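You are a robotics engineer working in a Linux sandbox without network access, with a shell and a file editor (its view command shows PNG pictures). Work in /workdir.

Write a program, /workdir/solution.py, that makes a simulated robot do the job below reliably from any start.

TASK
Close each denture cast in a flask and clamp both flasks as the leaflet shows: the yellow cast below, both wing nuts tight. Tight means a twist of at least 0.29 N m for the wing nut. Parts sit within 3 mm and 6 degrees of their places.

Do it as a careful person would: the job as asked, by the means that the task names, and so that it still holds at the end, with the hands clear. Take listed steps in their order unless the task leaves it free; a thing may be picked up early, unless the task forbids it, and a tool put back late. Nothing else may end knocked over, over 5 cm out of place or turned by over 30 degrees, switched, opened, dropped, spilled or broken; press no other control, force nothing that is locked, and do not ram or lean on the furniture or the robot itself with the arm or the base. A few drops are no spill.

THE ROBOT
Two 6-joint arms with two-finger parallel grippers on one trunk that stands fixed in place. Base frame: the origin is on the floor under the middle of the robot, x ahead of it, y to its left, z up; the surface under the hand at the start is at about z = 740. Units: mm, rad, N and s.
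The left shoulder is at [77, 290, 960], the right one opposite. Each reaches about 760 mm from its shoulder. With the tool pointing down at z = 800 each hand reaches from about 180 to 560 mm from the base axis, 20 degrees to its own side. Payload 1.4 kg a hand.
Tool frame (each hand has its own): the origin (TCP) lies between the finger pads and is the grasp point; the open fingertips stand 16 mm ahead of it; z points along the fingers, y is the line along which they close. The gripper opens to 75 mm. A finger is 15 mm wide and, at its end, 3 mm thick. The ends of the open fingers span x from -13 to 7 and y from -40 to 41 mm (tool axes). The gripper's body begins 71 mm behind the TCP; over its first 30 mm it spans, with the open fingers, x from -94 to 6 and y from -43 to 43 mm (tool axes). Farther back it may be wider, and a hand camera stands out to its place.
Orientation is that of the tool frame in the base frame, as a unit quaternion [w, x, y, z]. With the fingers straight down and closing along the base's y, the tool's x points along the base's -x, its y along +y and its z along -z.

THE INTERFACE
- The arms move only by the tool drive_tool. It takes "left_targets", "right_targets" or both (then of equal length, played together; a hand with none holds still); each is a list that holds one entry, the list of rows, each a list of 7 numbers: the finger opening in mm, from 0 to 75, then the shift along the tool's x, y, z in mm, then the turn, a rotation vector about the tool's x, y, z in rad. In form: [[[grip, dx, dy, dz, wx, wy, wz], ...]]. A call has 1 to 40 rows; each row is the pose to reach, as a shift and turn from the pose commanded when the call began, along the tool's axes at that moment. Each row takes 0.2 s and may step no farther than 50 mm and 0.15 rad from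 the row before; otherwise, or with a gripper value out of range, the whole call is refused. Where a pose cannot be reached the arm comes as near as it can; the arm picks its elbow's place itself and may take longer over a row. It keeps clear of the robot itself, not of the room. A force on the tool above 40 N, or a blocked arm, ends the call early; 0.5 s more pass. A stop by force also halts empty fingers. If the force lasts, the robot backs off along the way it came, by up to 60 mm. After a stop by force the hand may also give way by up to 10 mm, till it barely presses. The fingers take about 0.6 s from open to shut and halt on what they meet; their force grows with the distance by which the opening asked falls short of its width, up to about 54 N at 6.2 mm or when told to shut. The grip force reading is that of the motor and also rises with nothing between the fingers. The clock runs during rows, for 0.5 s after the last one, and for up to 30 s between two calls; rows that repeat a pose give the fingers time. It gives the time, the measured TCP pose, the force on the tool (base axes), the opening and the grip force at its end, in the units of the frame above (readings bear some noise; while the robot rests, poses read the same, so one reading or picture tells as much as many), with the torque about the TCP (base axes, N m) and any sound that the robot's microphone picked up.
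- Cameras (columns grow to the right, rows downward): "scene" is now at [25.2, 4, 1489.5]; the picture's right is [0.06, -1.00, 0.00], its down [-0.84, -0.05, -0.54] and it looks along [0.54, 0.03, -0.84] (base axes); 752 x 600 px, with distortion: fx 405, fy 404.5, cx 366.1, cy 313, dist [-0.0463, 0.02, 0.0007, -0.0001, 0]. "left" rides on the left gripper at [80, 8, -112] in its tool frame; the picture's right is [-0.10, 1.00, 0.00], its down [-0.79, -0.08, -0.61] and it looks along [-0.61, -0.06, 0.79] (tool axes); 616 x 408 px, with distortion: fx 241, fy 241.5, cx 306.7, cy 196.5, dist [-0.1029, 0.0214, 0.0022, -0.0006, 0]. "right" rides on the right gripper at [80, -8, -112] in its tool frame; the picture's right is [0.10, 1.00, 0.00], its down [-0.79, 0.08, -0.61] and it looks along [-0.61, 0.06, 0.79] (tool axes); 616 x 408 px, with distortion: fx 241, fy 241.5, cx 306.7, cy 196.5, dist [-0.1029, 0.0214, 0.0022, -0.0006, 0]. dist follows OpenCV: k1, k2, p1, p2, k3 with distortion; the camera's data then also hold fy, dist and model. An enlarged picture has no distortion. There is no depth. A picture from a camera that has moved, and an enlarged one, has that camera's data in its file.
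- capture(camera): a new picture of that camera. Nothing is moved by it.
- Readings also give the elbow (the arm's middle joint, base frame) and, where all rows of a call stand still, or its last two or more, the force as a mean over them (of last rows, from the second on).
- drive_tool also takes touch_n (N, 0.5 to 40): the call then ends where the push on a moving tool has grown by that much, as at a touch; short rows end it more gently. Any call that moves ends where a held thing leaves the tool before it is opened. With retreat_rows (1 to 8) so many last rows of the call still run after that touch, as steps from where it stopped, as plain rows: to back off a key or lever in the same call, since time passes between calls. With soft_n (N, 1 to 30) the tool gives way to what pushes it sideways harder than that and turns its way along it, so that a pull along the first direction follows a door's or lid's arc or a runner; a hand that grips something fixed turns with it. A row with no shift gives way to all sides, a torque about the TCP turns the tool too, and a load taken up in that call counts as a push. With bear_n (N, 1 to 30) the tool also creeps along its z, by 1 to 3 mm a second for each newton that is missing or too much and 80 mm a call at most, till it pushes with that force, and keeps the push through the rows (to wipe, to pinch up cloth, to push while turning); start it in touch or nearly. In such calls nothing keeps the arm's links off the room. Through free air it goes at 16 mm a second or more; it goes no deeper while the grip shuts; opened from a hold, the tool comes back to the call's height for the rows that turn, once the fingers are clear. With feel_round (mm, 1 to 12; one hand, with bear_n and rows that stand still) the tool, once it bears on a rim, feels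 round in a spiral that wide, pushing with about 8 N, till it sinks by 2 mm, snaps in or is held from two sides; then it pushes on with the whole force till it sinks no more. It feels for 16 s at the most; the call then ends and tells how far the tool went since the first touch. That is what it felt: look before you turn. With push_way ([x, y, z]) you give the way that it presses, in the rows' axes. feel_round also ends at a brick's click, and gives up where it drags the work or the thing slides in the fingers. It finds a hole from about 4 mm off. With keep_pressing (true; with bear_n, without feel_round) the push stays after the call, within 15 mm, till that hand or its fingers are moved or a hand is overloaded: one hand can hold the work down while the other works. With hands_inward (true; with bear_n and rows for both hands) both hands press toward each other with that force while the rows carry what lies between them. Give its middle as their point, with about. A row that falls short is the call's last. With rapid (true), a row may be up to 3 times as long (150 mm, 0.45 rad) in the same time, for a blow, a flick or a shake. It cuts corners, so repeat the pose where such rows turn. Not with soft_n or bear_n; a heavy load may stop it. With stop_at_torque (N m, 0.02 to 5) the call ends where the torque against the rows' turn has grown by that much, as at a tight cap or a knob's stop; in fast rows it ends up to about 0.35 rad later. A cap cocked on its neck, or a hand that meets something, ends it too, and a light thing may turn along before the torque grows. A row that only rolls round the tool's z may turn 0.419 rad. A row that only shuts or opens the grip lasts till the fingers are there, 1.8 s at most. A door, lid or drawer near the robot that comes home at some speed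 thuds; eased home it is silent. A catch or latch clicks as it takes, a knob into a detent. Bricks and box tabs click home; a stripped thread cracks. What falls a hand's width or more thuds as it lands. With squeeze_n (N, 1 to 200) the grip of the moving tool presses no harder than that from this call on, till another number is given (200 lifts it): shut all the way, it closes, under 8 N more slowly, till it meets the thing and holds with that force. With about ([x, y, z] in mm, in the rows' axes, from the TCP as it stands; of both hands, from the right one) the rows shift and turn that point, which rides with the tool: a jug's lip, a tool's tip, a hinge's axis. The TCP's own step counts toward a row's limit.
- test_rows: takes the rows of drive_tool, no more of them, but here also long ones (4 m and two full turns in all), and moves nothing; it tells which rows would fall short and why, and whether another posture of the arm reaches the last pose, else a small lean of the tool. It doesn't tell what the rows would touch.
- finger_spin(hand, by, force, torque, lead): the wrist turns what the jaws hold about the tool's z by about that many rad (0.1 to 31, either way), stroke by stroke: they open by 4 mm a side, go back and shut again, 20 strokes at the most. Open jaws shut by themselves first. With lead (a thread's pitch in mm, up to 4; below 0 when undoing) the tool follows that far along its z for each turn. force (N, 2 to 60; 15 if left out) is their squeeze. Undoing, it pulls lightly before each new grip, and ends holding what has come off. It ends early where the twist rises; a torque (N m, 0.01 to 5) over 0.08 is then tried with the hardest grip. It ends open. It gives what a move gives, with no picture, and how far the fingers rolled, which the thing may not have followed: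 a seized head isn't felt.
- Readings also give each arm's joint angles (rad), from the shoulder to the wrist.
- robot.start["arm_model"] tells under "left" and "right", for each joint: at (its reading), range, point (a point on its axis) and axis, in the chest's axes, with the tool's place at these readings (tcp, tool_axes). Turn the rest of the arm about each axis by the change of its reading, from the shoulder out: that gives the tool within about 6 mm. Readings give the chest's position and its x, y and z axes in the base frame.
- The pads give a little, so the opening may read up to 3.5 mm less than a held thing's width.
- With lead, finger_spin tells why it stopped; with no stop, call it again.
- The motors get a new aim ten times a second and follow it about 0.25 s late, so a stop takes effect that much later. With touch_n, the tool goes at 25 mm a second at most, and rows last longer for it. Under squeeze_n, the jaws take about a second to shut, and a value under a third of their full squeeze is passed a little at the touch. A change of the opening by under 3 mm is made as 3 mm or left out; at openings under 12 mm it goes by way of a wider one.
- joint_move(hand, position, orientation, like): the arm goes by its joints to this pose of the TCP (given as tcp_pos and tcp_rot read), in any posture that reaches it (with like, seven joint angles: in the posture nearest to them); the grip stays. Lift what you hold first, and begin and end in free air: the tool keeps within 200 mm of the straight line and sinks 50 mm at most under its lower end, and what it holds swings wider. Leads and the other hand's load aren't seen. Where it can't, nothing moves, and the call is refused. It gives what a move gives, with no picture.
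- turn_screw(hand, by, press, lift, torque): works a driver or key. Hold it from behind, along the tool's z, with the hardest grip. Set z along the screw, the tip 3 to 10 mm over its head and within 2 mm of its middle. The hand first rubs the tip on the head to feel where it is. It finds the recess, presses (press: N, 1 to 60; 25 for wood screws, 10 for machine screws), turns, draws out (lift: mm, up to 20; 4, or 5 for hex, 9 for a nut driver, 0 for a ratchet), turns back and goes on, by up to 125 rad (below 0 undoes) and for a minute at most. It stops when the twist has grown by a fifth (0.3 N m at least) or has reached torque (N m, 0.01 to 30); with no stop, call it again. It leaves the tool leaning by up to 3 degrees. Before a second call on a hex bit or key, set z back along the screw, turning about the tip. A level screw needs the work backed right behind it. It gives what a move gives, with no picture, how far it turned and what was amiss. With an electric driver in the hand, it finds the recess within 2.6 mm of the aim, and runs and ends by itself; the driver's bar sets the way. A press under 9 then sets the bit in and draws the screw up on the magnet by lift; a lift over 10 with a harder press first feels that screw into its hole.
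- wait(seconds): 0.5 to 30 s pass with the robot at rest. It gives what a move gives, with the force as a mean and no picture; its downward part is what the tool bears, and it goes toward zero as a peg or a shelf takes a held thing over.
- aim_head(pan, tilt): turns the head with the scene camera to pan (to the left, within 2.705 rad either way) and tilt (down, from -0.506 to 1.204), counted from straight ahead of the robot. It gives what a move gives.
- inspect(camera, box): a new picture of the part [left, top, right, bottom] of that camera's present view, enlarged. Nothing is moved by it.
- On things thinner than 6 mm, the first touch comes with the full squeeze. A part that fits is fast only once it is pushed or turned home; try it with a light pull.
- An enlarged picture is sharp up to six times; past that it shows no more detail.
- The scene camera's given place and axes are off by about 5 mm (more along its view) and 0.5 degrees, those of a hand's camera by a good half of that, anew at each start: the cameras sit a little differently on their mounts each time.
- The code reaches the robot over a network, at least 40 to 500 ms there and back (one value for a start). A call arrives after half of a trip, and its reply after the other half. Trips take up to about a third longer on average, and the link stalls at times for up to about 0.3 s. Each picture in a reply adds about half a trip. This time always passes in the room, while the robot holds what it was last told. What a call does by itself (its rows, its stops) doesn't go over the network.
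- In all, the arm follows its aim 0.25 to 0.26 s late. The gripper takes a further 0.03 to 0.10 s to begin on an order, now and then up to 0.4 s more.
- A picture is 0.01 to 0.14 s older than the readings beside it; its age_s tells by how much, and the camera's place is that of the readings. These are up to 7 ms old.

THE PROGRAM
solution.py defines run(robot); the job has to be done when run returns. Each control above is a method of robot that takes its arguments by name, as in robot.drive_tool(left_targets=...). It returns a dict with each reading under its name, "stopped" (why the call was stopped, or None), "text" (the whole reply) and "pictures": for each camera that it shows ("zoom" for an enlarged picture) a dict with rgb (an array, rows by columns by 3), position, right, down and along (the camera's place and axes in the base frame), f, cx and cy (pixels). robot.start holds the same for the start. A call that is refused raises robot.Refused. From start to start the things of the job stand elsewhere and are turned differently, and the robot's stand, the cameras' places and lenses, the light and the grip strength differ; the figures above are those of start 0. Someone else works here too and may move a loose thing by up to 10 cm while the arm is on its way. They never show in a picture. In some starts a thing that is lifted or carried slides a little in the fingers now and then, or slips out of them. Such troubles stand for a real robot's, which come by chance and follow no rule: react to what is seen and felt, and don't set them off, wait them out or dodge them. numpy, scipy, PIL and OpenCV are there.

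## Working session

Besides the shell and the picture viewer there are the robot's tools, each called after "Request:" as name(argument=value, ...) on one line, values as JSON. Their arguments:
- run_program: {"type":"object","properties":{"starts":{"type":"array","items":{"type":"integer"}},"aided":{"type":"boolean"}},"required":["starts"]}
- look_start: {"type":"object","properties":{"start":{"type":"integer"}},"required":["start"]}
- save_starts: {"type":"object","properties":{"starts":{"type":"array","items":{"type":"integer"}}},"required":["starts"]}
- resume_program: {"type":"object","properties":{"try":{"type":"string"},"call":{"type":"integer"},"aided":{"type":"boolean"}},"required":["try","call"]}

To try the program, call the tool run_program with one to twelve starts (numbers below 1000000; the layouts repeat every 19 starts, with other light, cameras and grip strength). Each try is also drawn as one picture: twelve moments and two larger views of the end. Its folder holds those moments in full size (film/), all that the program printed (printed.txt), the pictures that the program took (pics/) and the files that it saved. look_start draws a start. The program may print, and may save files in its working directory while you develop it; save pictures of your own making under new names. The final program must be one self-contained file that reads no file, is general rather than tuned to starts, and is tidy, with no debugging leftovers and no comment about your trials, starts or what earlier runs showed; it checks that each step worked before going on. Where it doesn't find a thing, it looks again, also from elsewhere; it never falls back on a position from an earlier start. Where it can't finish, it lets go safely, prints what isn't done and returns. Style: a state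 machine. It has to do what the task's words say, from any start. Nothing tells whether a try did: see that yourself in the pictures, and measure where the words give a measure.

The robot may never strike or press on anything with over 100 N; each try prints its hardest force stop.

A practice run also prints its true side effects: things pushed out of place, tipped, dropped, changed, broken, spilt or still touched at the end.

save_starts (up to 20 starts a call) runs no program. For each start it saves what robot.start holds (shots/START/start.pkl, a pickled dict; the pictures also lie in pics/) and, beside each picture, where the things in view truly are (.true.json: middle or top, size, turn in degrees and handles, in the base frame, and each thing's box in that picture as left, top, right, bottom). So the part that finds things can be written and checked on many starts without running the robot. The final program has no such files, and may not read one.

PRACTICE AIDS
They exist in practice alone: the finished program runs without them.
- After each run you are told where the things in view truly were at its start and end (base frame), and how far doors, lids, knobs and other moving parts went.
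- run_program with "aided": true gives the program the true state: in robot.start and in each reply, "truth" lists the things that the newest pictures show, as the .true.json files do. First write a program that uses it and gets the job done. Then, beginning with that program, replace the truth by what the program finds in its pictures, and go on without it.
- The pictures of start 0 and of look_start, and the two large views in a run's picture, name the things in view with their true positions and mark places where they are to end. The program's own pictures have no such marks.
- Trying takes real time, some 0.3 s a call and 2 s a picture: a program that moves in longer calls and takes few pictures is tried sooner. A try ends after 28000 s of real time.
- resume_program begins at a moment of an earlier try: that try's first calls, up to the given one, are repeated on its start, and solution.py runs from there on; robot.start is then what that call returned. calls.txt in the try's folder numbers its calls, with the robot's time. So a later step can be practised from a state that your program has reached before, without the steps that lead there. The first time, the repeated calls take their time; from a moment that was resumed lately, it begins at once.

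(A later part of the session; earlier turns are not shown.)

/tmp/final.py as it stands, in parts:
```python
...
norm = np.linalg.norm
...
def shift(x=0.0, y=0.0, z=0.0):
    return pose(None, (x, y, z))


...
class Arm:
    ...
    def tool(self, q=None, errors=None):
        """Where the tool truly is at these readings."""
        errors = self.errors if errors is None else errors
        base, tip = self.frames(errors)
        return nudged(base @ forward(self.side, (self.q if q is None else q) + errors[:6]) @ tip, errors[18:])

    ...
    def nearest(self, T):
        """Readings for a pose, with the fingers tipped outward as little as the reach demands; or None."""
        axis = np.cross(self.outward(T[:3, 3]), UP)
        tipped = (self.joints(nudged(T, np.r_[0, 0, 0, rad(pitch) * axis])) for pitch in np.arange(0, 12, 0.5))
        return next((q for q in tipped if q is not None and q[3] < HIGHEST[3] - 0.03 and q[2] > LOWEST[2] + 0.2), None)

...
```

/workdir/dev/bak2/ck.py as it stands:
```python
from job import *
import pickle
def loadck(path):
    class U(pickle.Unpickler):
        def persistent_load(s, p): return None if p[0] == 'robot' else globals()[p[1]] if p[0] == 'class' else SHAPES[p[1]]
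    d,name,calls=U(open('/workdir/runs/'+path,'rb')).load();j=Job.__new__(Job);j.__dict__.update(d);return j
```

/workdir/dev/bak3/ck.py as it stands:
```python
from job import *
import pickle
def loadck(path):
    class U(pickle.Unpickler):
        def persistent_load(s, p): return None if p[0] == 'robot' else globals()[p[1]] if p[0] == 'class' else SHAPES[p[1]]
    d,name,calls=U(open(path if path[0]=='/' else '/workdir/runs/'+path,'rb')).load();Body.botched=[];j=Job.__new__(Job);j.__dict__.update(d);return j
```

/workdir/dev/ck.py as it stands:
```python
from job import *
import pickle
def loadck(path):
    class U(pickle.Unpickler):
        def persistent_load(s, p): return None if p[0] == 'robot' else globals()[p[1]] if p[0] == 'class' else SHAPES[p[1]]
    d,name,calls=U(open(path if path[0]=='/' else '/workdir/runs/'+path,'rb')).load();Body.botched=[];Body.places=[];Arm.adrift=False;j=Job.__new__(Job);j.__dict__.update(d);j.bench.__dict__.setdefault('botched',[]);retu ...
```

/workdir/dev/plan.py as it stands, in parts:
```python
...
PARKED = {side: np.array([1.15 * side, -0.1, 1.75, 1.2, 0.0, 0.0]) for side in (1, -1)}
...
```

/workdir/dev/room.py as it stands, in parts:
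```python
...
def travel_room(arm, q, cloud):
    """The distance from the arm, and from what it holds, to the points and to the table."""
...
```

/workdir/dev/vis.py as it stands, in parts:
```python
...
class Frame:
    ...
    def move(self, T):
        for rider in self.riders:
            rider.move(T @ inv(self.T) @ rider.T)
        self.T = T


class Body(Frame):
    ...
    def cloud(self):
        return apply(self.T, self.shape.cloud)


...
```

View /workdir/m1.png

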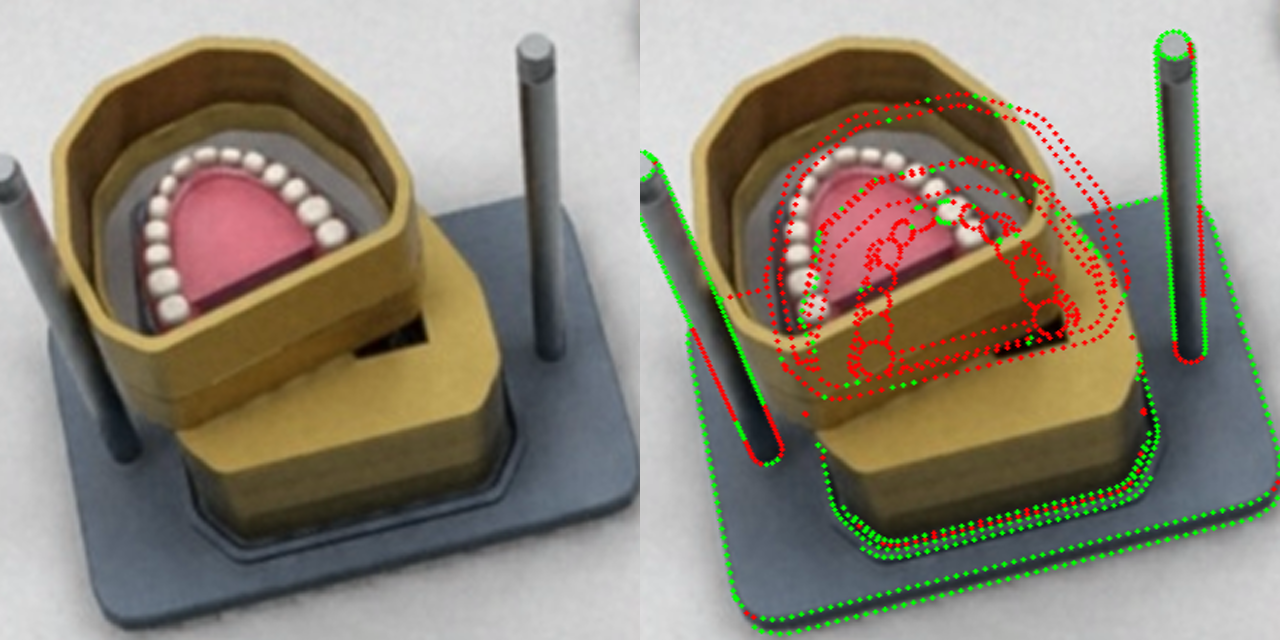

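```bash
cd /workdir/dev; cp -r /workdir/dev /tmp/devcopy 2>/dev/null; mkdir -p bak6; cp geo.py mdl.py parts.py vis.py arm.py room.py see.py eyes.py plan.py act.py job.py bak6/; cat vis.py; cat see.py
```

```text
from parts import *
# ---------------------------------------------------------------- fitting shapes to pictures

# Brightness and two colour contrasts, from relative changes of red, green and blue.
CONTRAST = np.array([[0.35, 0.45, 0.2], [1.2, 0.0, -1.2], [-0.9, 1.8, -0.9]]).T


class Frame:
    """A pose, and the bodies that move with it."""

    def __init__(self, T, riders=()):
        self.T, self.riders = T, list(riders)

    def move(self, T):
        for rider in self.riders:
            rider.move(T @ inv(self.T) @ rider.T)
        self.T = T


class Body(Frame):
    """A shape at a pose, and where it has been set down before."""

    def __init__(self, kind, T, shape=None):
        super().__init__(T)
        self.kind, self.shape = kind, shape or SHAPES[kind]
        self.places = []

    @property
    def middle(self):
        return apply(self.T, self.shape.middle)

    @property
    def cloud(self):
        return apply(self.T, self.shape.cloud)


def stated_pose(picture):
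    u, _, v = np.linalg.svd(np.column_stack([picture['right'], picture['down'], picture['along']]))
    return pose(u @ v, picture['position'])


class View:
    """A picture free of distortion, from a camera frame with x right, y down and z along."""

    def __init__(self, picture, camera=None):
        self.f, self.centre = picture['f'], np.array([picture['cx'], picture['cy']])
        rgb = picture['rgb']
        if picture.get('dist') is not None:
            lens = np.array([[self.f, 0, self.centre[0]], [0, picture['fy'], self.centre[1]], [0, 0, 1]])
            ideal = lens.copy()
            ideal[1, 1] = self.f
            rgb = cv2.undistort(rgb, lens, np.asarray(picture['dist']), None, ideal)
        self.rgb = cv2.GaussianBlur(rgb.astype(np.float32), (0, 0), 0.7)
        self.size = np.array(rgb.shape[1::-1])
        self.camera = camera or Frame(stated_pose(picture))
        self.bench, self.pyramid = np.array(BENCH), {}

    @property
    def T(self):
        return self.camera.T

    def gradients(self, scale):
        """The contrasts across columns and across rows, in the picture shrunk by that scale."""
        if scale not in self.pyramid:
            small = cv2.resize(self.rgb, None, fx=1 / scale, fy=1 / scale, interpolation=cv2.INTER_AREA)
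            small = np.pad(cv2.GaussianBlur(small, (0, 0), 0.6), ((1, 1), (1, 1), (0, 0)), 'edge')
            self.pyramid[scale] = np.stack([contrast(small[1:-1, 2:], small[1:-1, :-2]),
                                            contrast(small[2:, 1:-1], small[:-2, 1:-1])], 2).astype(np.float32)
        return self.pyramid[scale]

    def pixels(self, local):
        return self.centre + self.f * local[..., :2] / np.maximum(local[..., 2:], 1.0)

    def project(self, points):
        return self.pixels(apply(inv(self.T), points))

    def rays(self, pixels):
        xy = (np.asarray(pixels, float) - self.centre) / self.f
        return np.concatenate([xy, np.ones(xy.shape[:-1] + (1,))], -1)

    def on_level(self, pixels, z):
        rays = self.rays(pixels) @ self.T[:3, :3].T
        return self.T[:3, 3] + rays * ((z - self.T[2, 3]) / np.minimum(rays[..., 2:], -1e-3))

    def sample(self, pixels):
        grid = pixels.astype(np.float32)
        return cv2.remap(self.rgb, grid[..., 0], grid[..., 1], cv2.INTER_LINEAR, borderMode=cv2.BORDER_REPLICATE)

    def shows(self, pixels, border=4):
        return ((pixels > border) & (pixels < self.size - border - 1)).all(-1)


def shaded(body):
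    upward = body.shape.normals @ body.T[2, :3]
    light = np.where(upward > 0, 0.55 + 0.45 * upward, 0.55 + 0.2 * upward)[:, None]
    colours = body.shape.colours
    peak = colours.max(1, keepdims=True)
    return peak * light * (colours / peak) ** (1.2 - 0.2 * light)


def trace(view, bodies, pixels):
    """Depth and colour of the nearest face at each pixel; the bench where there is none."""
    rays = view.rays(pixels).astype(np.float32)
    nearness, colour = np.zeros(len(rays)), np.tile(np.array(BENCH, float) * 0.9, (len(rays), 1))
    to_camera = inv(view.T)
    for body in bodies:
        T = to_camera @ body.T
        middle = apply(T, body.shape.middle)
        near = np.flatnonzero(norm(np.cross(unit(rays), middle), axis=1) < body.shape.radius)
        if not len(near):
            continue
        faces, normals = apply(T, body.shape.faces), body.shape.normals @ T[:3, :3].T
        offset = (faces[:, 0] * normals).sum(1)
        front = np.flatnonzero(offset < -1e-6)
        if not len(front):
            continue
        faces = faces[front]
        walls = np.cross(faces, np.roll(faces, -1, 1) - faces).astype(np.float32)
        some = rays[near]
        inside = some @ walls[:, 0].T <= 1e-3
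        for k in range(1, 4):
            inside &= some @ walls[:, k].T <= 1e-3
        inverse = (some @ (normals[front] / offset[front, None]).astype(np.float32).T) * inside
        face = inverse.argmax(1)
        best = inverse[np.arange(len(near)), face]
        nearer = best > nearness[near]
        nearness[near[nearer]] = best[nearer]
        colour[near[nearer]] = shaded(body)[front[face[nearer]]]
    return 1 / np.maximum(nearness, 1e-9), colour


def contrast(a, b):
    return (2 * (a - b) / (a + b + 30)) @ CONTRAST


class Edges:
    """The points of a body's edges that a view should show, and the contrast across each."""

    def __init__(self, view, body, others=(), most=600):
        shape, T = body.shape, inv(view.T) @ body.T
        facing = ((inv(T)[:3, 3] - shape.faces[:, 0]) * shape.normals).sum(1) > 0
        a, b = facing[shape.between].T
        local = apply(T, shape.points)
        pixels = view.pixels(local)
        index = np.flatnonzero(np.where(shape.crease, a | b, a != b) & (local[:, 2] > 25) & view.shows(pixels))
        if len(index) > most:
            index = index[np.linspace(0, len(index) - 1, most).astype(int)]
        local, pixels = local[index], pixels[index]
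        along = view.pixels(local + shape.ways[index] @ T[:3, :3].T) - pixels
        across = unit(along[:, ::-1] * [1, -1])
        depth, colour = trace(view, [body] + [other for other in others if other is not body],
                              np.vstack([pixels + across, pixels - across]))
        n = len(index)
        slack = 1.5 + 5 * local[:, 2] / view.f
        expected = contrast(colour[:n], colour[n:])
        seen = (abs(np.minimum(depth[:n], depth[n:]) - local[:, 2]) < slack) & (norm(expected, axis=1) > 0.12)
        self.view, self.body = view, body
        self.index, self.across, self.expected = index[seen], across[seen], expected[seen]
        self.points = shape.points[self.index]
        # The plate's top mirrors the room, so it may show lighter or darker than the bench.
        self.either_way = (norm(self.expected, axis=1)[:, None] < 0.25) & (body.kind == 'plate')
        stretch = norm(along, axis=1) * local[:, 2] / view.f
        boldness = np.clip(norm(expected, axis=1) / 0.4, 0.3, 1)
        self.weights = (shape.weights[index] * np.minimum(stretch, 1) * boldness)[seen]

    def __len__(self):
        return len(self.index)

    def pixels(self):
        return self.view.project(apply(self.body.T, self.points))

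    def profile(self, reach, stride=1.0):
        """How well, and how steeply, the picture shows each edge at offsets across it."""
        offsets = np.arange(-reach - 1, reach + 2) * stride
        line = self.pixels()[:, None] + offsets[None, :, None] * self.across[:, None]
        along = self.across[:, None, ::-1] * [1.5, -1.5]
        rgb = (self.view.sample(line - along) + self.view.sample(line) + self.view.sample(line + along)) / 3
        seen = contrast(rgb[:, 2:], rgb[:, :-2])
        quality, match = self.agreement(seen)
        return quality, match * (rgb[:, 2:] + rgb[:, :-2]).sum(2)

    def agreement(self, seen):
        size = norm(self.expected, axis=1)[:, None].astype(np.float32)
        match = np.einsum('nkc,nc->nk', seen, self.expected.astype(np.float32)) / size
        match = np.where(self.either_way, abs(match), match)
        miss = np.sqrt(np.maximum(np.einsum('nkc,nkc->nk', seen, seen) - match ** 2, 0))
        good = np.maximum(match - 0.5 * miss, 0)
        return good / (good + 0.04 + 0.1 * size), match

    def motion(self, owner):
        """How each pixel moves with a step of the body or of the camera."""
        world, pixels = apply(self.body.T, self.points), self.pixels()
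        steps = np.eye(6) * np.array([1, 1, 1, 0.01, 0.01, 0.01]) * (-1 if owner is self.view.camera else 1)
        moved = [world + step[:3] + np.cross(step[3:], world - owner.T[:3, 3]) for step in steps]
        return np.stack([(self.view.project(points) - pixels) / abs(step.sum())
                         for points, step in zip(moved, steps)], 2)

    def score(self, pixels, scale):
        """The summed match of the edges for each of many placings (points x placings x 2)."""
        field = self.view.gradients(scale)
        cells = np.clip((pixels + 0.5) / scale, 0, np.array(field.shape[1::-1]) - 1).astype(int)
        both = field[cells[..., 1], cells[..., 0]]
        seen = np.einsum('nkac,na->nkc', both, self.across.astype(np.float32))
        return self.weights @ self.agreement(seen)[0]

    def find(self, reach):
        """Looks for each edge within reach pixels; sets found (pixels), offset and quality."""
        quality, slope = self.profile(reach + 1)
        peak = (slope[:, 1:-1] >= slope[:, :-2]) & (slope[:, 1:-1] > slope[:, 2:])
        offsets = np.arange(-reach, reach + 1)
        best = (quality[:, 1:-1] * peak * np.exp(-0.5 * (offsets / reach) ** 2)).argmax(1)
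        rows = np.arange(len(best))
        a, b, c = slope[rows, best], slope[rows, best + 1], slope[rows, best + 2]
        self.offset = offsets[best] + np.clip(0.5 * (a - c) / np.minimum(a - 2 * b + c, -1e-6), -0.5, 0.5)
        self.quality = np.clip(2.5 * quality[rows, best + 1] - 0.3, 0, 1) * peak[rows, best]
        self.found = self.pixels() + self.offset[:, None] * self.across

    def slopes(self, owners):
        """The edges' misses in pixels, and their change with a step of each owner that moves them."""
        view, world = self.view, apply(self.body.T, self.points)
        local = apply(inv(view.T), world)
        miss = ((view.pixels(local) - self.found) * self.across).sum(1)
        sideways = view.f * self.across / local[:, 2:]
        pull = np.column_stack([sideways, -(sideways * local[:, :2]).sum(1) / local[:, 2]]) @ view.T[:3, :3].T
        pulls = {owner: -pull if owner is view.camera else pull
                 for owner in owners if owner in (self.body, view.camera) or self.body in owner.riders}
        return miss, {owner: np.hstack([pull, np.cross(world - owner.T[:3, 3], pull)]) for owner, pull in pulls.items()}

    def support(self, within=1.5):
        """The share of the edges that the picture shows where they should be."""
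        if len(self) < 3:
            return 0.0
        self.find(3)
        hit = self.quality * np.exp(-0.5 * (self.offset / within) ** 2)
        return float(hit @ self.weights / self.weights.sum())


def information(spread):
    """From the spreads of x, y, z (mm) and of the turns about them (degrees)."""
    return np.diag(1 / (np.array(spread, float) * [1, 1, 1, rad(1), rad(1), rad(1)]) ** 2)


def refine(pairs, priors, scene, reaches=(6, 3, 3), most=400):
    """Fits the poses of the bodies and cameras in priors {owner: (pose, information)} to the pictures.

    Returns the information of the fit, in the order of priors.
    """
    slot = {owner: slice(6 * k, 6 * k + 6) for k, owner in enumerate(priors)}
    for reach in reaches:
        groups = [edges for edges in (Edges(view, body, scene, most) for view, body in pairs) if len(edges) > 2]
        for edges in groups:
            edges.find(reach)
        for tolerance in (reach / 2, reach / 3, reach / 4):
            H, g = np.zeros((6 * len(slot),) * 2), np.zeros(6 * len(slot))
            for owner, (T, info) in priors.items():
                H[slot[owner], slot[owner]] += info
                g[slot[owner]] += info @ gap(owner.T, T)
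            for edges in groups:
                miss, slopes = edges.slopes(priors)
                weight = 0.3 * edges.quality * edges.weights / (1 + (miss / tolerance) ** 2)
                for owner, J in slopes.items():
                    g[slot[owner]] += J.T @ (weight * miss)
                    for other, K in slopes.items():
                        H[slot[owner], slot[other]] += J.T @ (weight[:, None] * K)
            step = -np.linalg.solve(H, g)
            for owner in priors:
                owner.move(nudged(owner.T, step[slot[owner]]))
    return H


def sweep(pairs, owner, info, scene, tries=1200, most=160):
    """Moves a body or camera to the best match of edges within its spread, coarse to fine."""
    share = max(30, most // len(pairs))
    groups = [edges for edges in (Edges(view, body, scene, 2 * share) for view, body in pairs) if len(edges) > 2]
    if not groups:
        return 0.0
    motions = [edges.motion(owner) for edges in groups]
    starts = [edges.pixels() for edges in groups]
    J = np.concatenate(motions).reshape(-1, 6)
    effect = J.T @ J / len(J)
    blur = math.sqrt(np.trace(effect @ np.linalg.inv(info)))
    scale = int(2 ** np.clip(round(math.log2(max(blur, 1) / 4)), 0, 3))
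    chance = np.random.default_rng(0)
    steps = chance.standard_normal((tries, 6)) @ np.linalg.cholesky(np.linalg.inv(info)).T
    steps[0] = 0
    total = sum(edges.weights.sum() for edges in groups)
    for fineness in [scale] + [scale >> k for k in range(4) if scale >> k] + [0.5]:
        score = sum(edges.score(start[:, None] + (motion @ steps.T).transpose(0, 2, 1), max(fineness, 1))
                    for edges, start, motion in zip(groups, starts, motions)) / total
        score -= 0.004 * ((steps @ info) * steps).sum(1)
        best = steps[np.argsort(-score)[:12]]
        jitter = np.linalg.cholesky(np.linalg.inv(2 * info + effect / (0.6 * fineness) ** 2)).T
        steps = np.vstack([best, np.repeat(best, 30, 0) + chance.standard_normal((360, 6)) @ jitter])
    owner.move(nudged(owner.T, best[0]))
    return float(score.max())


def best_of(fits, owners, good, enough):
    """Goes through ever wider fits (share, result) till one is good.

    Leaves the owners at the best fit and returns its result; None, with the owners put back, if it isn't enough.
    """
    def restore(poses):
        for owner, T in zip(owners, poses):
            owner.move(T)

    before = [owner.T for owner in owners]
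    best = (enough, before, None)
    for rank, (share, result) in enumerate(fits):
        if share - 0.04 * rank > best[0]:
            best = (share - 0.04 * rank, [owner.T for owner in owners], result)
        if share > good:
            break
        restore(before)
    restore(best[1])
    return best[2]


def support(pairs, scene):
    """The share of the visible edges that are where they should be, and how many are visible."""
    groups = [Edges(view, body, scene) for view, body in pairs]
    total = sum(edges.weights.sum() for edges in groups)
    return sum(edges.support() * edges.weights.sum() for edges in groups) / max(total, 1e-6), total


from room import *
# ---------------------------------------------------------------- finding parts on the table

CELL = 2.5
GRID = np.stack(np.meshgrid(np.arange(150, 900, CELL), np.arange(-800, 650, CELL), indexing='ij'), -1)
WITHIN_REACH = np.min([norm(GRID - (60, 300 * side), axis=2) for side in (1, -1)], 0) < 780
MAIN_COLOUR = {'clamp': SLATE, 'bottom': BRASS, 'ring': BRASS, 'lid': BRASS, 'yellow cast': GUM, 'blue cast': GUM,
               'plate': STEEL, 'yoke': RED, 'spring': GREEN, 'nut': (110, 110, 113)}
# The turn after which a part looks the same again.
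PERIOD = {'plate': math.pi, 'yoke': math.pi, 'nut': math.pi, 'spring': 1e-3}
# The tilts, in degrees, at which a part may come to rest after a fall: on its side, or leaning on something.
TILTS = {'clamp': (), 'nut': (), 'spring': (90,)}
LEANING = (14, 28, 45)
ON_TABLE = (0.1, 0.05, 0.05)


def disc(radius):
    n = 2 * int(radius / CELL) + 1
    return cv2.getStructuringElement(cv2.MORPH_ELLIPSE, (n, n))


def cell_of(xy):
    return tuple(np.clip(np.round((np.asarray(xy)[..., :2] - GRID[0, 0]) / CELL).astype(int), 0,
                         np.array(GRID.shape[:2]) - 1).T)


def from_above(views, known=()):
    """The table as seen from above, relative to the bench's colour; NaN where hidden or known."""
    points = np.dstack([GRID, np.full(GRID.shape[:2], TABLE + 10)])
    above, nearest = np.full(points.shape, np.nan), np.full(GRID.shape[:2], np.inf)
    for view in views:
        pixels = view.project(points)
        seen = view.shows(pixels.reshape(-1, 2)).reshape(nearest.shape)
        rgb = view.sample(pixels)
        some = rgb[seen & WITHIN_REACH]
        if len(some) < 200:
            continue
        low, high = np.percentile(some.min(1), (60, 90))
        view.bench = np.median(some[(some.min(1) >= low) & (some.min(1) <= high)], 0)
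        rgb /= view.bench
        light = cv2.morphologyEx(cv2.medianBlur(rgb.min(2) * seen, 5), cv2.MORPH_CLOSE, np.ones((41, 41)))
        rgb /= np.clip(cv2.blur(light, (15, 15)), 0.7, 1.2)[..., None]
        off_centre = np.where(seen, abs(pixels / view.size - 0.5).max(2), np.inf)
        better = off_centre < nearest
        above[better], nearest[better] = rgb[better], off_centre[better]
    covered = np.zeros(nearest.shape, np.uint8)
    for body in known:
        cloud = body.cloud[body.cloud[:, 2] < views[0].T[2, 3] - 60]
        covered[cell_of(views[0].on_level(views[0].project(cloud), TABLE + 10))] = 1
    above[ndimage.binary_fill_holes(cv2.dilate(covered, disc(9)))] = np.nan
    return above


def unlike_bench(above):
    return np.clip(norm(contrast(200 * above, np.full(3, 200.0)), axis=2) / 0.12 - 0.5, 0, 1)


def candidates(above, kind):
    """Places where the part's colour shows with bare bench around it, the best first."""
    shape = SHAPES[kind]
    tint = contrast(200 * above, np.array(MAIN_COLOUR[kind]) * 0.9)
    hue = norm(contrast(np.array(MAIN_COLOUR[kind]), np.array(BENCH))[1:])
    unlike = np.nan_to_num(unlike_bench(above), nan=0.15)
    like = np.nan_to_num(np.exp(-norm(tint / (0.6, 0.2 + 0.6 * hue, 0.2 + 0.3 * hue), axis=2) ** 2)) * unlike
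    half = shape.high[:2] - shape.middle[:2] + (0, 5)
    span = CELL * np.arange(-int(half.max() / CELL) - 12, int(half.max() / CELL) + 13)
    offsets = np.stack(np.meshgrid(span, span, indexing='ij'), -1)
    response = np.zeros(like.shape)
    for yaw in np.arange(0, math.pi, rad(15 if half[0] > 60 else 180)):
        beyond = norm(np.maximum(abs(offsets @ rot_z(yaw)[:2, :2]) - half + 10, 0), axis=2) - 10
        inner, outer = (beyond < 0) * 1.0, (abs(beyond - 20) < 8) * 1.0
        response = np.maximum(response, cv2.filter2D(like, -1, inner / inner.sum())
                              * (1 - 1.3 * cv2.filter2D(unlike, -1, outer / outer.sum())))
    response = ndimage.gaussian_filter(response, 2)
    peaks = (response == ndimage.maximum_filter(response, int(1.5 * half[0] / CELL))) & (response > 0.04) & WITHIN_REACH
    return GRID[peaks][np.argsort(-response[peaks])]


def best_view(views, point):
    return min(views, key=lambda view: abs(view.project(point) / view.size - 0.5).max())


def filling(view, body, others):
    """The share of a body's area that shows in its colours."""
    pixels = view.project(body.cloud[::1 + len(body.shape.cloud) // 400])
    _, colour = trace(view, [body, *others], pixels)
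    seen = view.sample(pixels[None])[0] / view.bench * BENCH
    hue = norm(contrast(colour, np.array(BENCH))[:, 1:], axis=1)[:, None]
    miss = contrast(seen, colour)
    dark = (colour.max(1) < 140) | (miss[:, 0] < 0) & (body.kind == 'plate')
    tolerance = (0.2, 0.1, 0.1) + 0.4 * hue + np.outer(dark, (0.3, 0, 0))
    return float(np.mean(np.exp(-norm(miss / tolerance, axis=1) ** 2) * view.shows(pixels)))


def levelled(T, z=TABLE):
    return flat(T[0, 3], T[1, 3], yaw_of(T), z)


def resting(shape, R, xy):
    """The pose at which a shape with the attitude R touches the table, its middle over xy."""
    return pose(R, (*xy - R[:2] @ shape.middle, TABLE - (shape.hull.corners @ R[2]).min()))


def lay_flat(body, slack):
    """Lays a part on the table, upright or on its side, if it is no farther than the slack from that."""
    excess = wrap(tilt_of(body.T), math.pi / 2)
    T = resting(body.shape, rot(excess * unit(np.cross(body.T[:3, 2], UP))) @ body.T[:3, :3], body.middle[:2])
    near = max(abs(excess) * body.shape.radius, body.T[2, 3] - T[2, 3]) < slack
    if near:
        body.move(T)
    return near


def attitudes(kind, fallen):
    """The orientations in which a part is looked for; of a lying spring's ends, the near one counts as its top."""
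    for tilt in np.radians([0, *(TILTS.get(kind, LEANING) if fallen else ())]):
        for way in np.linspace(0, 2 * math.pi, 1 + int(24 * math.sin(tilt)), endpoint=False):
            for yaw in np.arange(0, PERIOD.get(kind, 2 * math.pi), rad(12 if SHAPES[kind].radius < 70 else 6)):
                if not (kind == 'spring' and tilt and math.cos(way) > 0):
                    yield rot_z(way) @ rot_y(tilt) @ rot_z(yaw - way)


def match(view, kind, xy, others, fallen):
    """The best fit of a part near a place, with the share of its edges that show."""
    shape, leaning = FROM_AFAR[kind], fallen and kind not in TILTS
    grain = norm(view.T[:3, 3] - (*xy, TABLE)) / view.f
    scale = int(2 ** np.clip(round(math.log2(min(4.0, shape.radius / 10) / grain)), 0, 3))
    steps = np.arange(-24, 25, 3.0) if fallen else np.arange(-16, 17, 3.0)
    steps = np.stack(np.meshgrid(steps, steps, 0), -1).reshape(-1, 3)

    def in_line(R, point):
        height = apply(resting(shape, R, xy), shape.middle)[2]
        return resting(shape, R, view.on_level(view.project(point), height)[:2])

    def fit(body):
        pairs, seed = [(view, body)], body.T
        if leaning:
            sweep(pairs, body, information((4, 4, 7, 6, 6, 6)), others)
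            refine(pairs, {body: (seed, information([9] * 6))}, others, (4, 3, 2))
        else:
            sweep(pairs, body, information((2, 2, *ON_TABLE, 5)), others, 200)
            refine(pairs, {body: (body.T, information((5, 5, 3, 0.1, 0.1, 5)))}, others, (3, 2))
        share, seen = support(pairs, others)
        above_table = body.cloud[:, 2].min() > TABLE - 9
        return above_table * share * seen / (seen + 3) * math.sqrt(filling(view, body, others)), body

    found = []
    for R in attitudes(kind, fallen):
        body = Body(kind, in_line(R, (*xy, TABLE + shape.middle[2])), shape)
        edges = Edges(view, body, others if fallen else (), 150)
        if len(edges) > 8:
            score = edges.score(view.project(apply(body.T, edges.points)[:, None] + steps), scale)
            body.move(shift(*steps[score.argmax()]) @ body.T)
            found.append((score.max() / (edges.weights.sum() + 3), body))
    for count in (12, 4, 2) if fallen else (4,):
        found = [fit(body) for _, body in sorted(found, key=lambda item: -item[0])[:count]]
    share, body = max(found, key=lambda item: item[0], default=(0, None))
    return share, body and Body(kind, body.T if leaning else in_line(body.T[:3, :3], body.middle))


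def overlap(body, others):
    clouds = (np.vstack([other.cloud, other.middle]) for other in others)
    return any(body.shape.hull.distance(apply(inv(body.T), cloud)) < -4 for cloud in clouds)


def search(views, kinds, known, fallen=False):
    """Finds parts of these kinds, one for each entry, apart from the known ones: upright, or however they lie."""
    above = from_above(views, known)
    fits = []
    for kind in dict.fromkeys(kinds):
        rivals = sum(MAIN_COLOUR[other] == MAIN_COLOUR[kind] for other in kinds)
        for xy in candidates(above, kind)[:rivals + (1 if fallen else 3)]:
            view = best_view(views, np.array([*xy, TABLE]))
            fits.append(match(view, kind, xy, known, False))
            if fallen and fits[-1][0] < 0.7:
                share, body = match(view, kind, xy, known, True)
                fits.append((share - 0.05, body))
    found, wanted = [], list(kinds)
    for share, body in sorted(fits, key=lambda fit: -fit[0]):
        if body: body.share = share  #DBG
        if share > 0.42 and body.kind in wanted and not overlap(body, [*known, *found]):
            wanted.remove(body.kind)
            found.append(body)
    search.fits = fits  #DBG
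    return found


def tidy_up(views, bodies):
    """Fits the head camera and the parts together, with the parts flat on the table."""
    camera = views[0].camera
    priors = {body: (levelled(body.T), information((20, 20, *ON_TABLE, 10))) for body in bodies}
    priors[camera] = (camera.T, information((3, 3, 7, 0.5, 0.5, 0.3)))
    refine([(best_view(views, body.middle), body) for body in bodies], priors, bodies, (3, 3, 2))
    for body in bodies:
        body.move(levelled(body.T))


def chart(views, bodies):
    """How far each cell lies within the free table, and points on what else stands there."""
    above = from_above(views, bodies)
    unlike = unlike_bench(above)
    bare, marked = cv2.morphologyEx(np.uint8(unlike < 0.3), cv2.MORPH_OPEN, disc(20)), np.uint8(unlike > 0.6)
    for body in bodies:
        centre = tuple(int(k) for k in cell_of(body.middle)[::-1])
        cv2.circle(bare, centre, int(0.5 * body.shape.radius / CELL), 1, -1)
        cv2.circle(marked, centre, int(40 / CELL), 0, -1)
    labels, _ = ndimage.label(cv2.dilate(bare, disc(30)))
    bare &= labels == np.bincount(labels[bare > 0]).argmax()
    table = cv2.fillConvexPoly(np.zeros_like(bare), cv2.convexHull(cv2.findNonZero(bare)), 1)
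    marked = cv2.morphologyEx(marked & cv2.erode(table, disc(12)), cv2.MORPH_CLOSE, np.ones((15, 15)))
    marked = cv2.morphologyEx(marked, cv2.MORPH_OPEN, np.ones((9, 25)))
    labels, count = ndimage.label(cv2.dilate(marked, disc(45)))
    for label in range(1, count + 1):
        cv2.fillConvexPoly(marked, cv2.convexHull(cv2.findNonZero(marked & (labels == label))), 1)
    rim = GRID[(marked > cv2.erode(marked, disc(3))) & (GRID[..., 0] > 500)]
    rim = thinned(level(rim, 0), 12)[:, :2]
    eye = views[0].T[:2, 3]
    leaning = [level(rim + 0.2 * z * unit(rim - eye), TABLE + z) for z in range(0, 280, 14)]
    return CELL * ndimage.distance_transform_edt(np.pad(table & ~marked, 1))[1:-1, 1:-1], np.vstack(leaning)
```

```bash
cd /workdir/dev; cat geo.py; sed -n '/^class Frame/,$p' mdl.py; cat build.sh; cat ed.py
```

```text
"""Packs two denture flasks and clamps them.  Units: mm, rad, N, s."""
import itertools
import math

import cv2
import numpy as np
from scipy import ndimage
from scipy.sparse.csgraph import dijkstra
from scipy.spatial import ConvexHull, cKDTree
from scipy.spatial.transform import Rotation

# ---------------------------------------------------------------- poses

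TABLE = 740.0
UP = np.array([0.0, 0.0, 1.0])
rad = math.radians
norm = np.linalg.norm


def rot(vector):
    return cv2.Rodrigues(np.asarray(vector, float))[0]


def rotvec(R):
    skew = np.array([R[2, 1] - R[1, 2], R[0, 2] - R[2, 0], R[1, 0] - R[0, 1]]) / 2
    sine, cosine = norm(skew), (np.trace(R) - 1) / 2
    if sine < 1e-6:
        return skew if cosine > 0 else cv2.Rodrigues(np.ascontiguousarray(R))[0].ravel()
    return skew * math.atan2(sine, cosine) / sine


def rot_x(a):
    c, s = math.cos(a), math.sin(a)
    return np.array([[1, 0, 0], [0, c, -s], [0, s, c]])


def rot_y(a):
    c, s = math.cos(a), math.sin(a)
    return np.array([[c, 0, s], [0, 1, 0], [-s, 0, c]])


def rot_z(a):
    c, s = math.cos(a), math.sin(a)
    return np.array([[c, -s, 0], [s, c, 0], [0, 0, 1]])


def pose(R=None, p=(0, 0, 0)):
    T = np.eye(4)
    if R is not None:
        T[:3, :3] = R
    T[:3, 3] = p
    return T


def shift(x=0.0, y=0.0, z=0.0):
    return pose(None, (x, y, z))


def flat(x, y, yaw, z=TABLE):
    return pose(rot_z(yaw), (x, y, z))


def inv(T):
    return pose(T[:3, :3].T, -T[:3, :3].T @ T[:3, 3])


def apply(T, points):
    return np.asarray(points, float) @ T[:3, :3].T + T[:3, 3]


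def nudged(T, step):
    """T shifted by step[:3] and turned about its own origin by step[3:], along the outer axes."""
    return pose(rot(step[3:]) @ T[:3, :3], T[:3, 3] + step[:3])


def gap(T, start):
    """The step that nudges start onto T."""
    return np.concatenate([T[:3, 3] - start[:3, 3], rotvec(T[:3, :3] @ start[:3, :3].T)])


def yaw_of(T):
    return math.atan2(T[1, 0] - T[0, 1], T[0, 0] + T[1, 1])


def tilt_of(T):
    return math.acos(np.clip(T[2, 2], -1, 1))


def wrap(a, period=2 * math.pi):
    return (a + period / 2) % period - period / 2


def unit(v):
    return v / np.maximum(norm(v, axis=-1, keepdims=True), 1e-9)


DBG = {'n': 0}  #DBG
np.set_printoptions(linewidth=200, suppress=True, precision=1, floatmode='fixed')  #DBG
def log(*a):  #DBG
    import time  #DBG
    t = DBG.setdefault('t0', time.time())  #DBG
    f = DBG.get('f') or DBG.setdefault('f', open('log.txt', 'w', buffering=1))  #DBG
    print(f"{time.time() - t:4.0f} c{DBG.get('calls', 0)}", *[round(x, 2) if isinstance(x, float) else x for x in a], file=f)  #DBG
def deg(g): return g * [1, 1, 1, 57.3, 57.3, 57.3]  #DBG
#!/bin/bash
# build.sh 'config dict' | final
cd /workdir/dev
cat geo.py mdl.py parts.py vis.py arm.py room.py see.py eyes.py plan.py act.py job.py | grep -v '^from \(geo\|mdl\|parts\|vis\|arm\|room\|see\|eyes\|plan\|act\|job\) import' > /workdir/solution.py
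if [ "$1" = final ]; then python3 - <<'P'
import re
s=''.join(l for l in open('/workdir/solution.py') if '#DBG' not in l)
open('/workdir/solution.py','w').write(re.sub(r'\n{4,}','\n\n\n',s).rstrip()+'\n')
P
else [ -n "$2" ] && cat $2 >> /workdir/solution.py; echo "CONFIG = dict($1)  #DBG" >> /workdir/solution.py; fi
python3 -m py_compile /workdir/solution.py
def sub(f,a,b,n=1):
    s=open(f).read(); assert a in s,(f,a); open(f,'w').write(s.replace(a,b) if n==0 else s.replace(a,b,n))
def between(f,a,b,new):
    s=open(f).read(); i=s.index(a); j=s.index(b,i+1) if b else len(s); open(f,'w').write(s[:i]+new+s[j:])
```

```bash
cd /workdir/dev; cat > t41.py <<'E'
from ck import *
import glob,collections
rooms=collections.defaultdict(list)
for run in sorted(glob.glob('/workdir/runs/041_*')):
    for f in glob.glob(run+'/ck*_choose.pkl'):
        if int(f.split('/ck')[1].split('_')[0])>700: continue
        j=loadck(f)
        if not j.move: continue
        a=j.move.arm
        if norm(a.q-PARKED[a.side])<0.2: continue
        c=j.bench.cloud()
        r=travel_room(a,a.q,c)
        ups=[]
        for z in (10,20,30):
            q=a.nearest(shift(z=z)@a.tool())
            ups.append(np.nan if q is None else travel_room(a,q,c))
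        rooms[(j.move.part.kind,j.move.to_seat if hasattr(j.move,'to_seat') else None)].append([r]+ups)
for k,v in rooms.items():
    v=np.array(v);print(k,len(v),'min',np.nanmin(v,0),'med',np.nanmedian(v,0), 'nan',np.isnan(v).sum(0))
E
python t41.py
```

```text
('bottom', True) 24 min [4.5 4.6 4.5 4.6] med [11.6 13.1 13.8 13.9] nan [0 0 0 0]
('plate', True) 11 min [37.1 41.8 46.6 51.2] med [39.4 48.7 55.8 59.1] nan [0 0 0 0]
('lid', True) 23 min [12.7 16.3 16.5 16.7] med [16.3 19.9 20.1 20.2] nan [0 0 0 0]
('blue cast', True) 12 min [ 5.8  6.0  9.5 13.9] med [ 8.0 10.7 12.3 15.9] nan [0 0 0 0]
('lid', False) 11 min [30.5 39.1 42.1 42.1] med [35.4 45.4 55.4 60.0] nan [0 0 0 0]
('spring', False) 12 min [16.2 25.8 29.3 33.0] med [22.7 32.6 40.5 45.3] nan [0 0 0 0]
('ring', False) 10 min [25.0 35.0 45.0 46.4] med [30.5 40.2 49.9 59.8] nan [0 0 0 0]
('ring', True) 24 min [5.4 9.2 9.1 9.3] med [10.0 14.6 19.5 24.5] nan [0 0 0 0]
('spring', True) 22 min [ 2.9  5.0 14.7 24.2] med [ 8.9  9.5 19.1 28.9] nan [0 0 0 0]
('plate', False) 11 min [22.8 28.6 36.1 46.1] med [30.8 39.8 49.7 50.2] nan [0 0 0 0]
('yellow cast', True) 12 min [5.9 5.9 5.9 5.9] med [8.1 8.1 8.1 8.1] nan [0 0 0 0]
('blue cast', False) 7 min [27.9 37.3 46.3 55.0] med [30.5 40.5 50.4 59.1] nan [0 0 0 0]
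('bottom', False) 21 min [25.2 34.9 43.8 43.8] med [30.7 39.7 49.0 58.5] nan [0 0 0 0]
('nut', False) 13 min [13.6 17.5 19.7 18.4] med [24.2 32.9 37.8 45.1] nan [0 0 0 0]
('yoke', True) 9 min [11.7 21.2 30.6 40.1] med [13.1 22.2 31.6 41.0] nan [0 0 0 0]
('nut', True) 8 min [20.5 27.1 30.0 39.1] med [22.5 27.6 32.2 41.5] nan [0 0 0 0]
('yoke', False) 3 min [34.5 44.1 53.7 60.0] med [34.9 44.5 54.0 60.0] nan [0 0 0 0]
('yellow cast', False) 4 min [30.7 40.7 50.7 60.0] med [33.6 43.6 53.5 60.0] nan [0 0 0 0]
```

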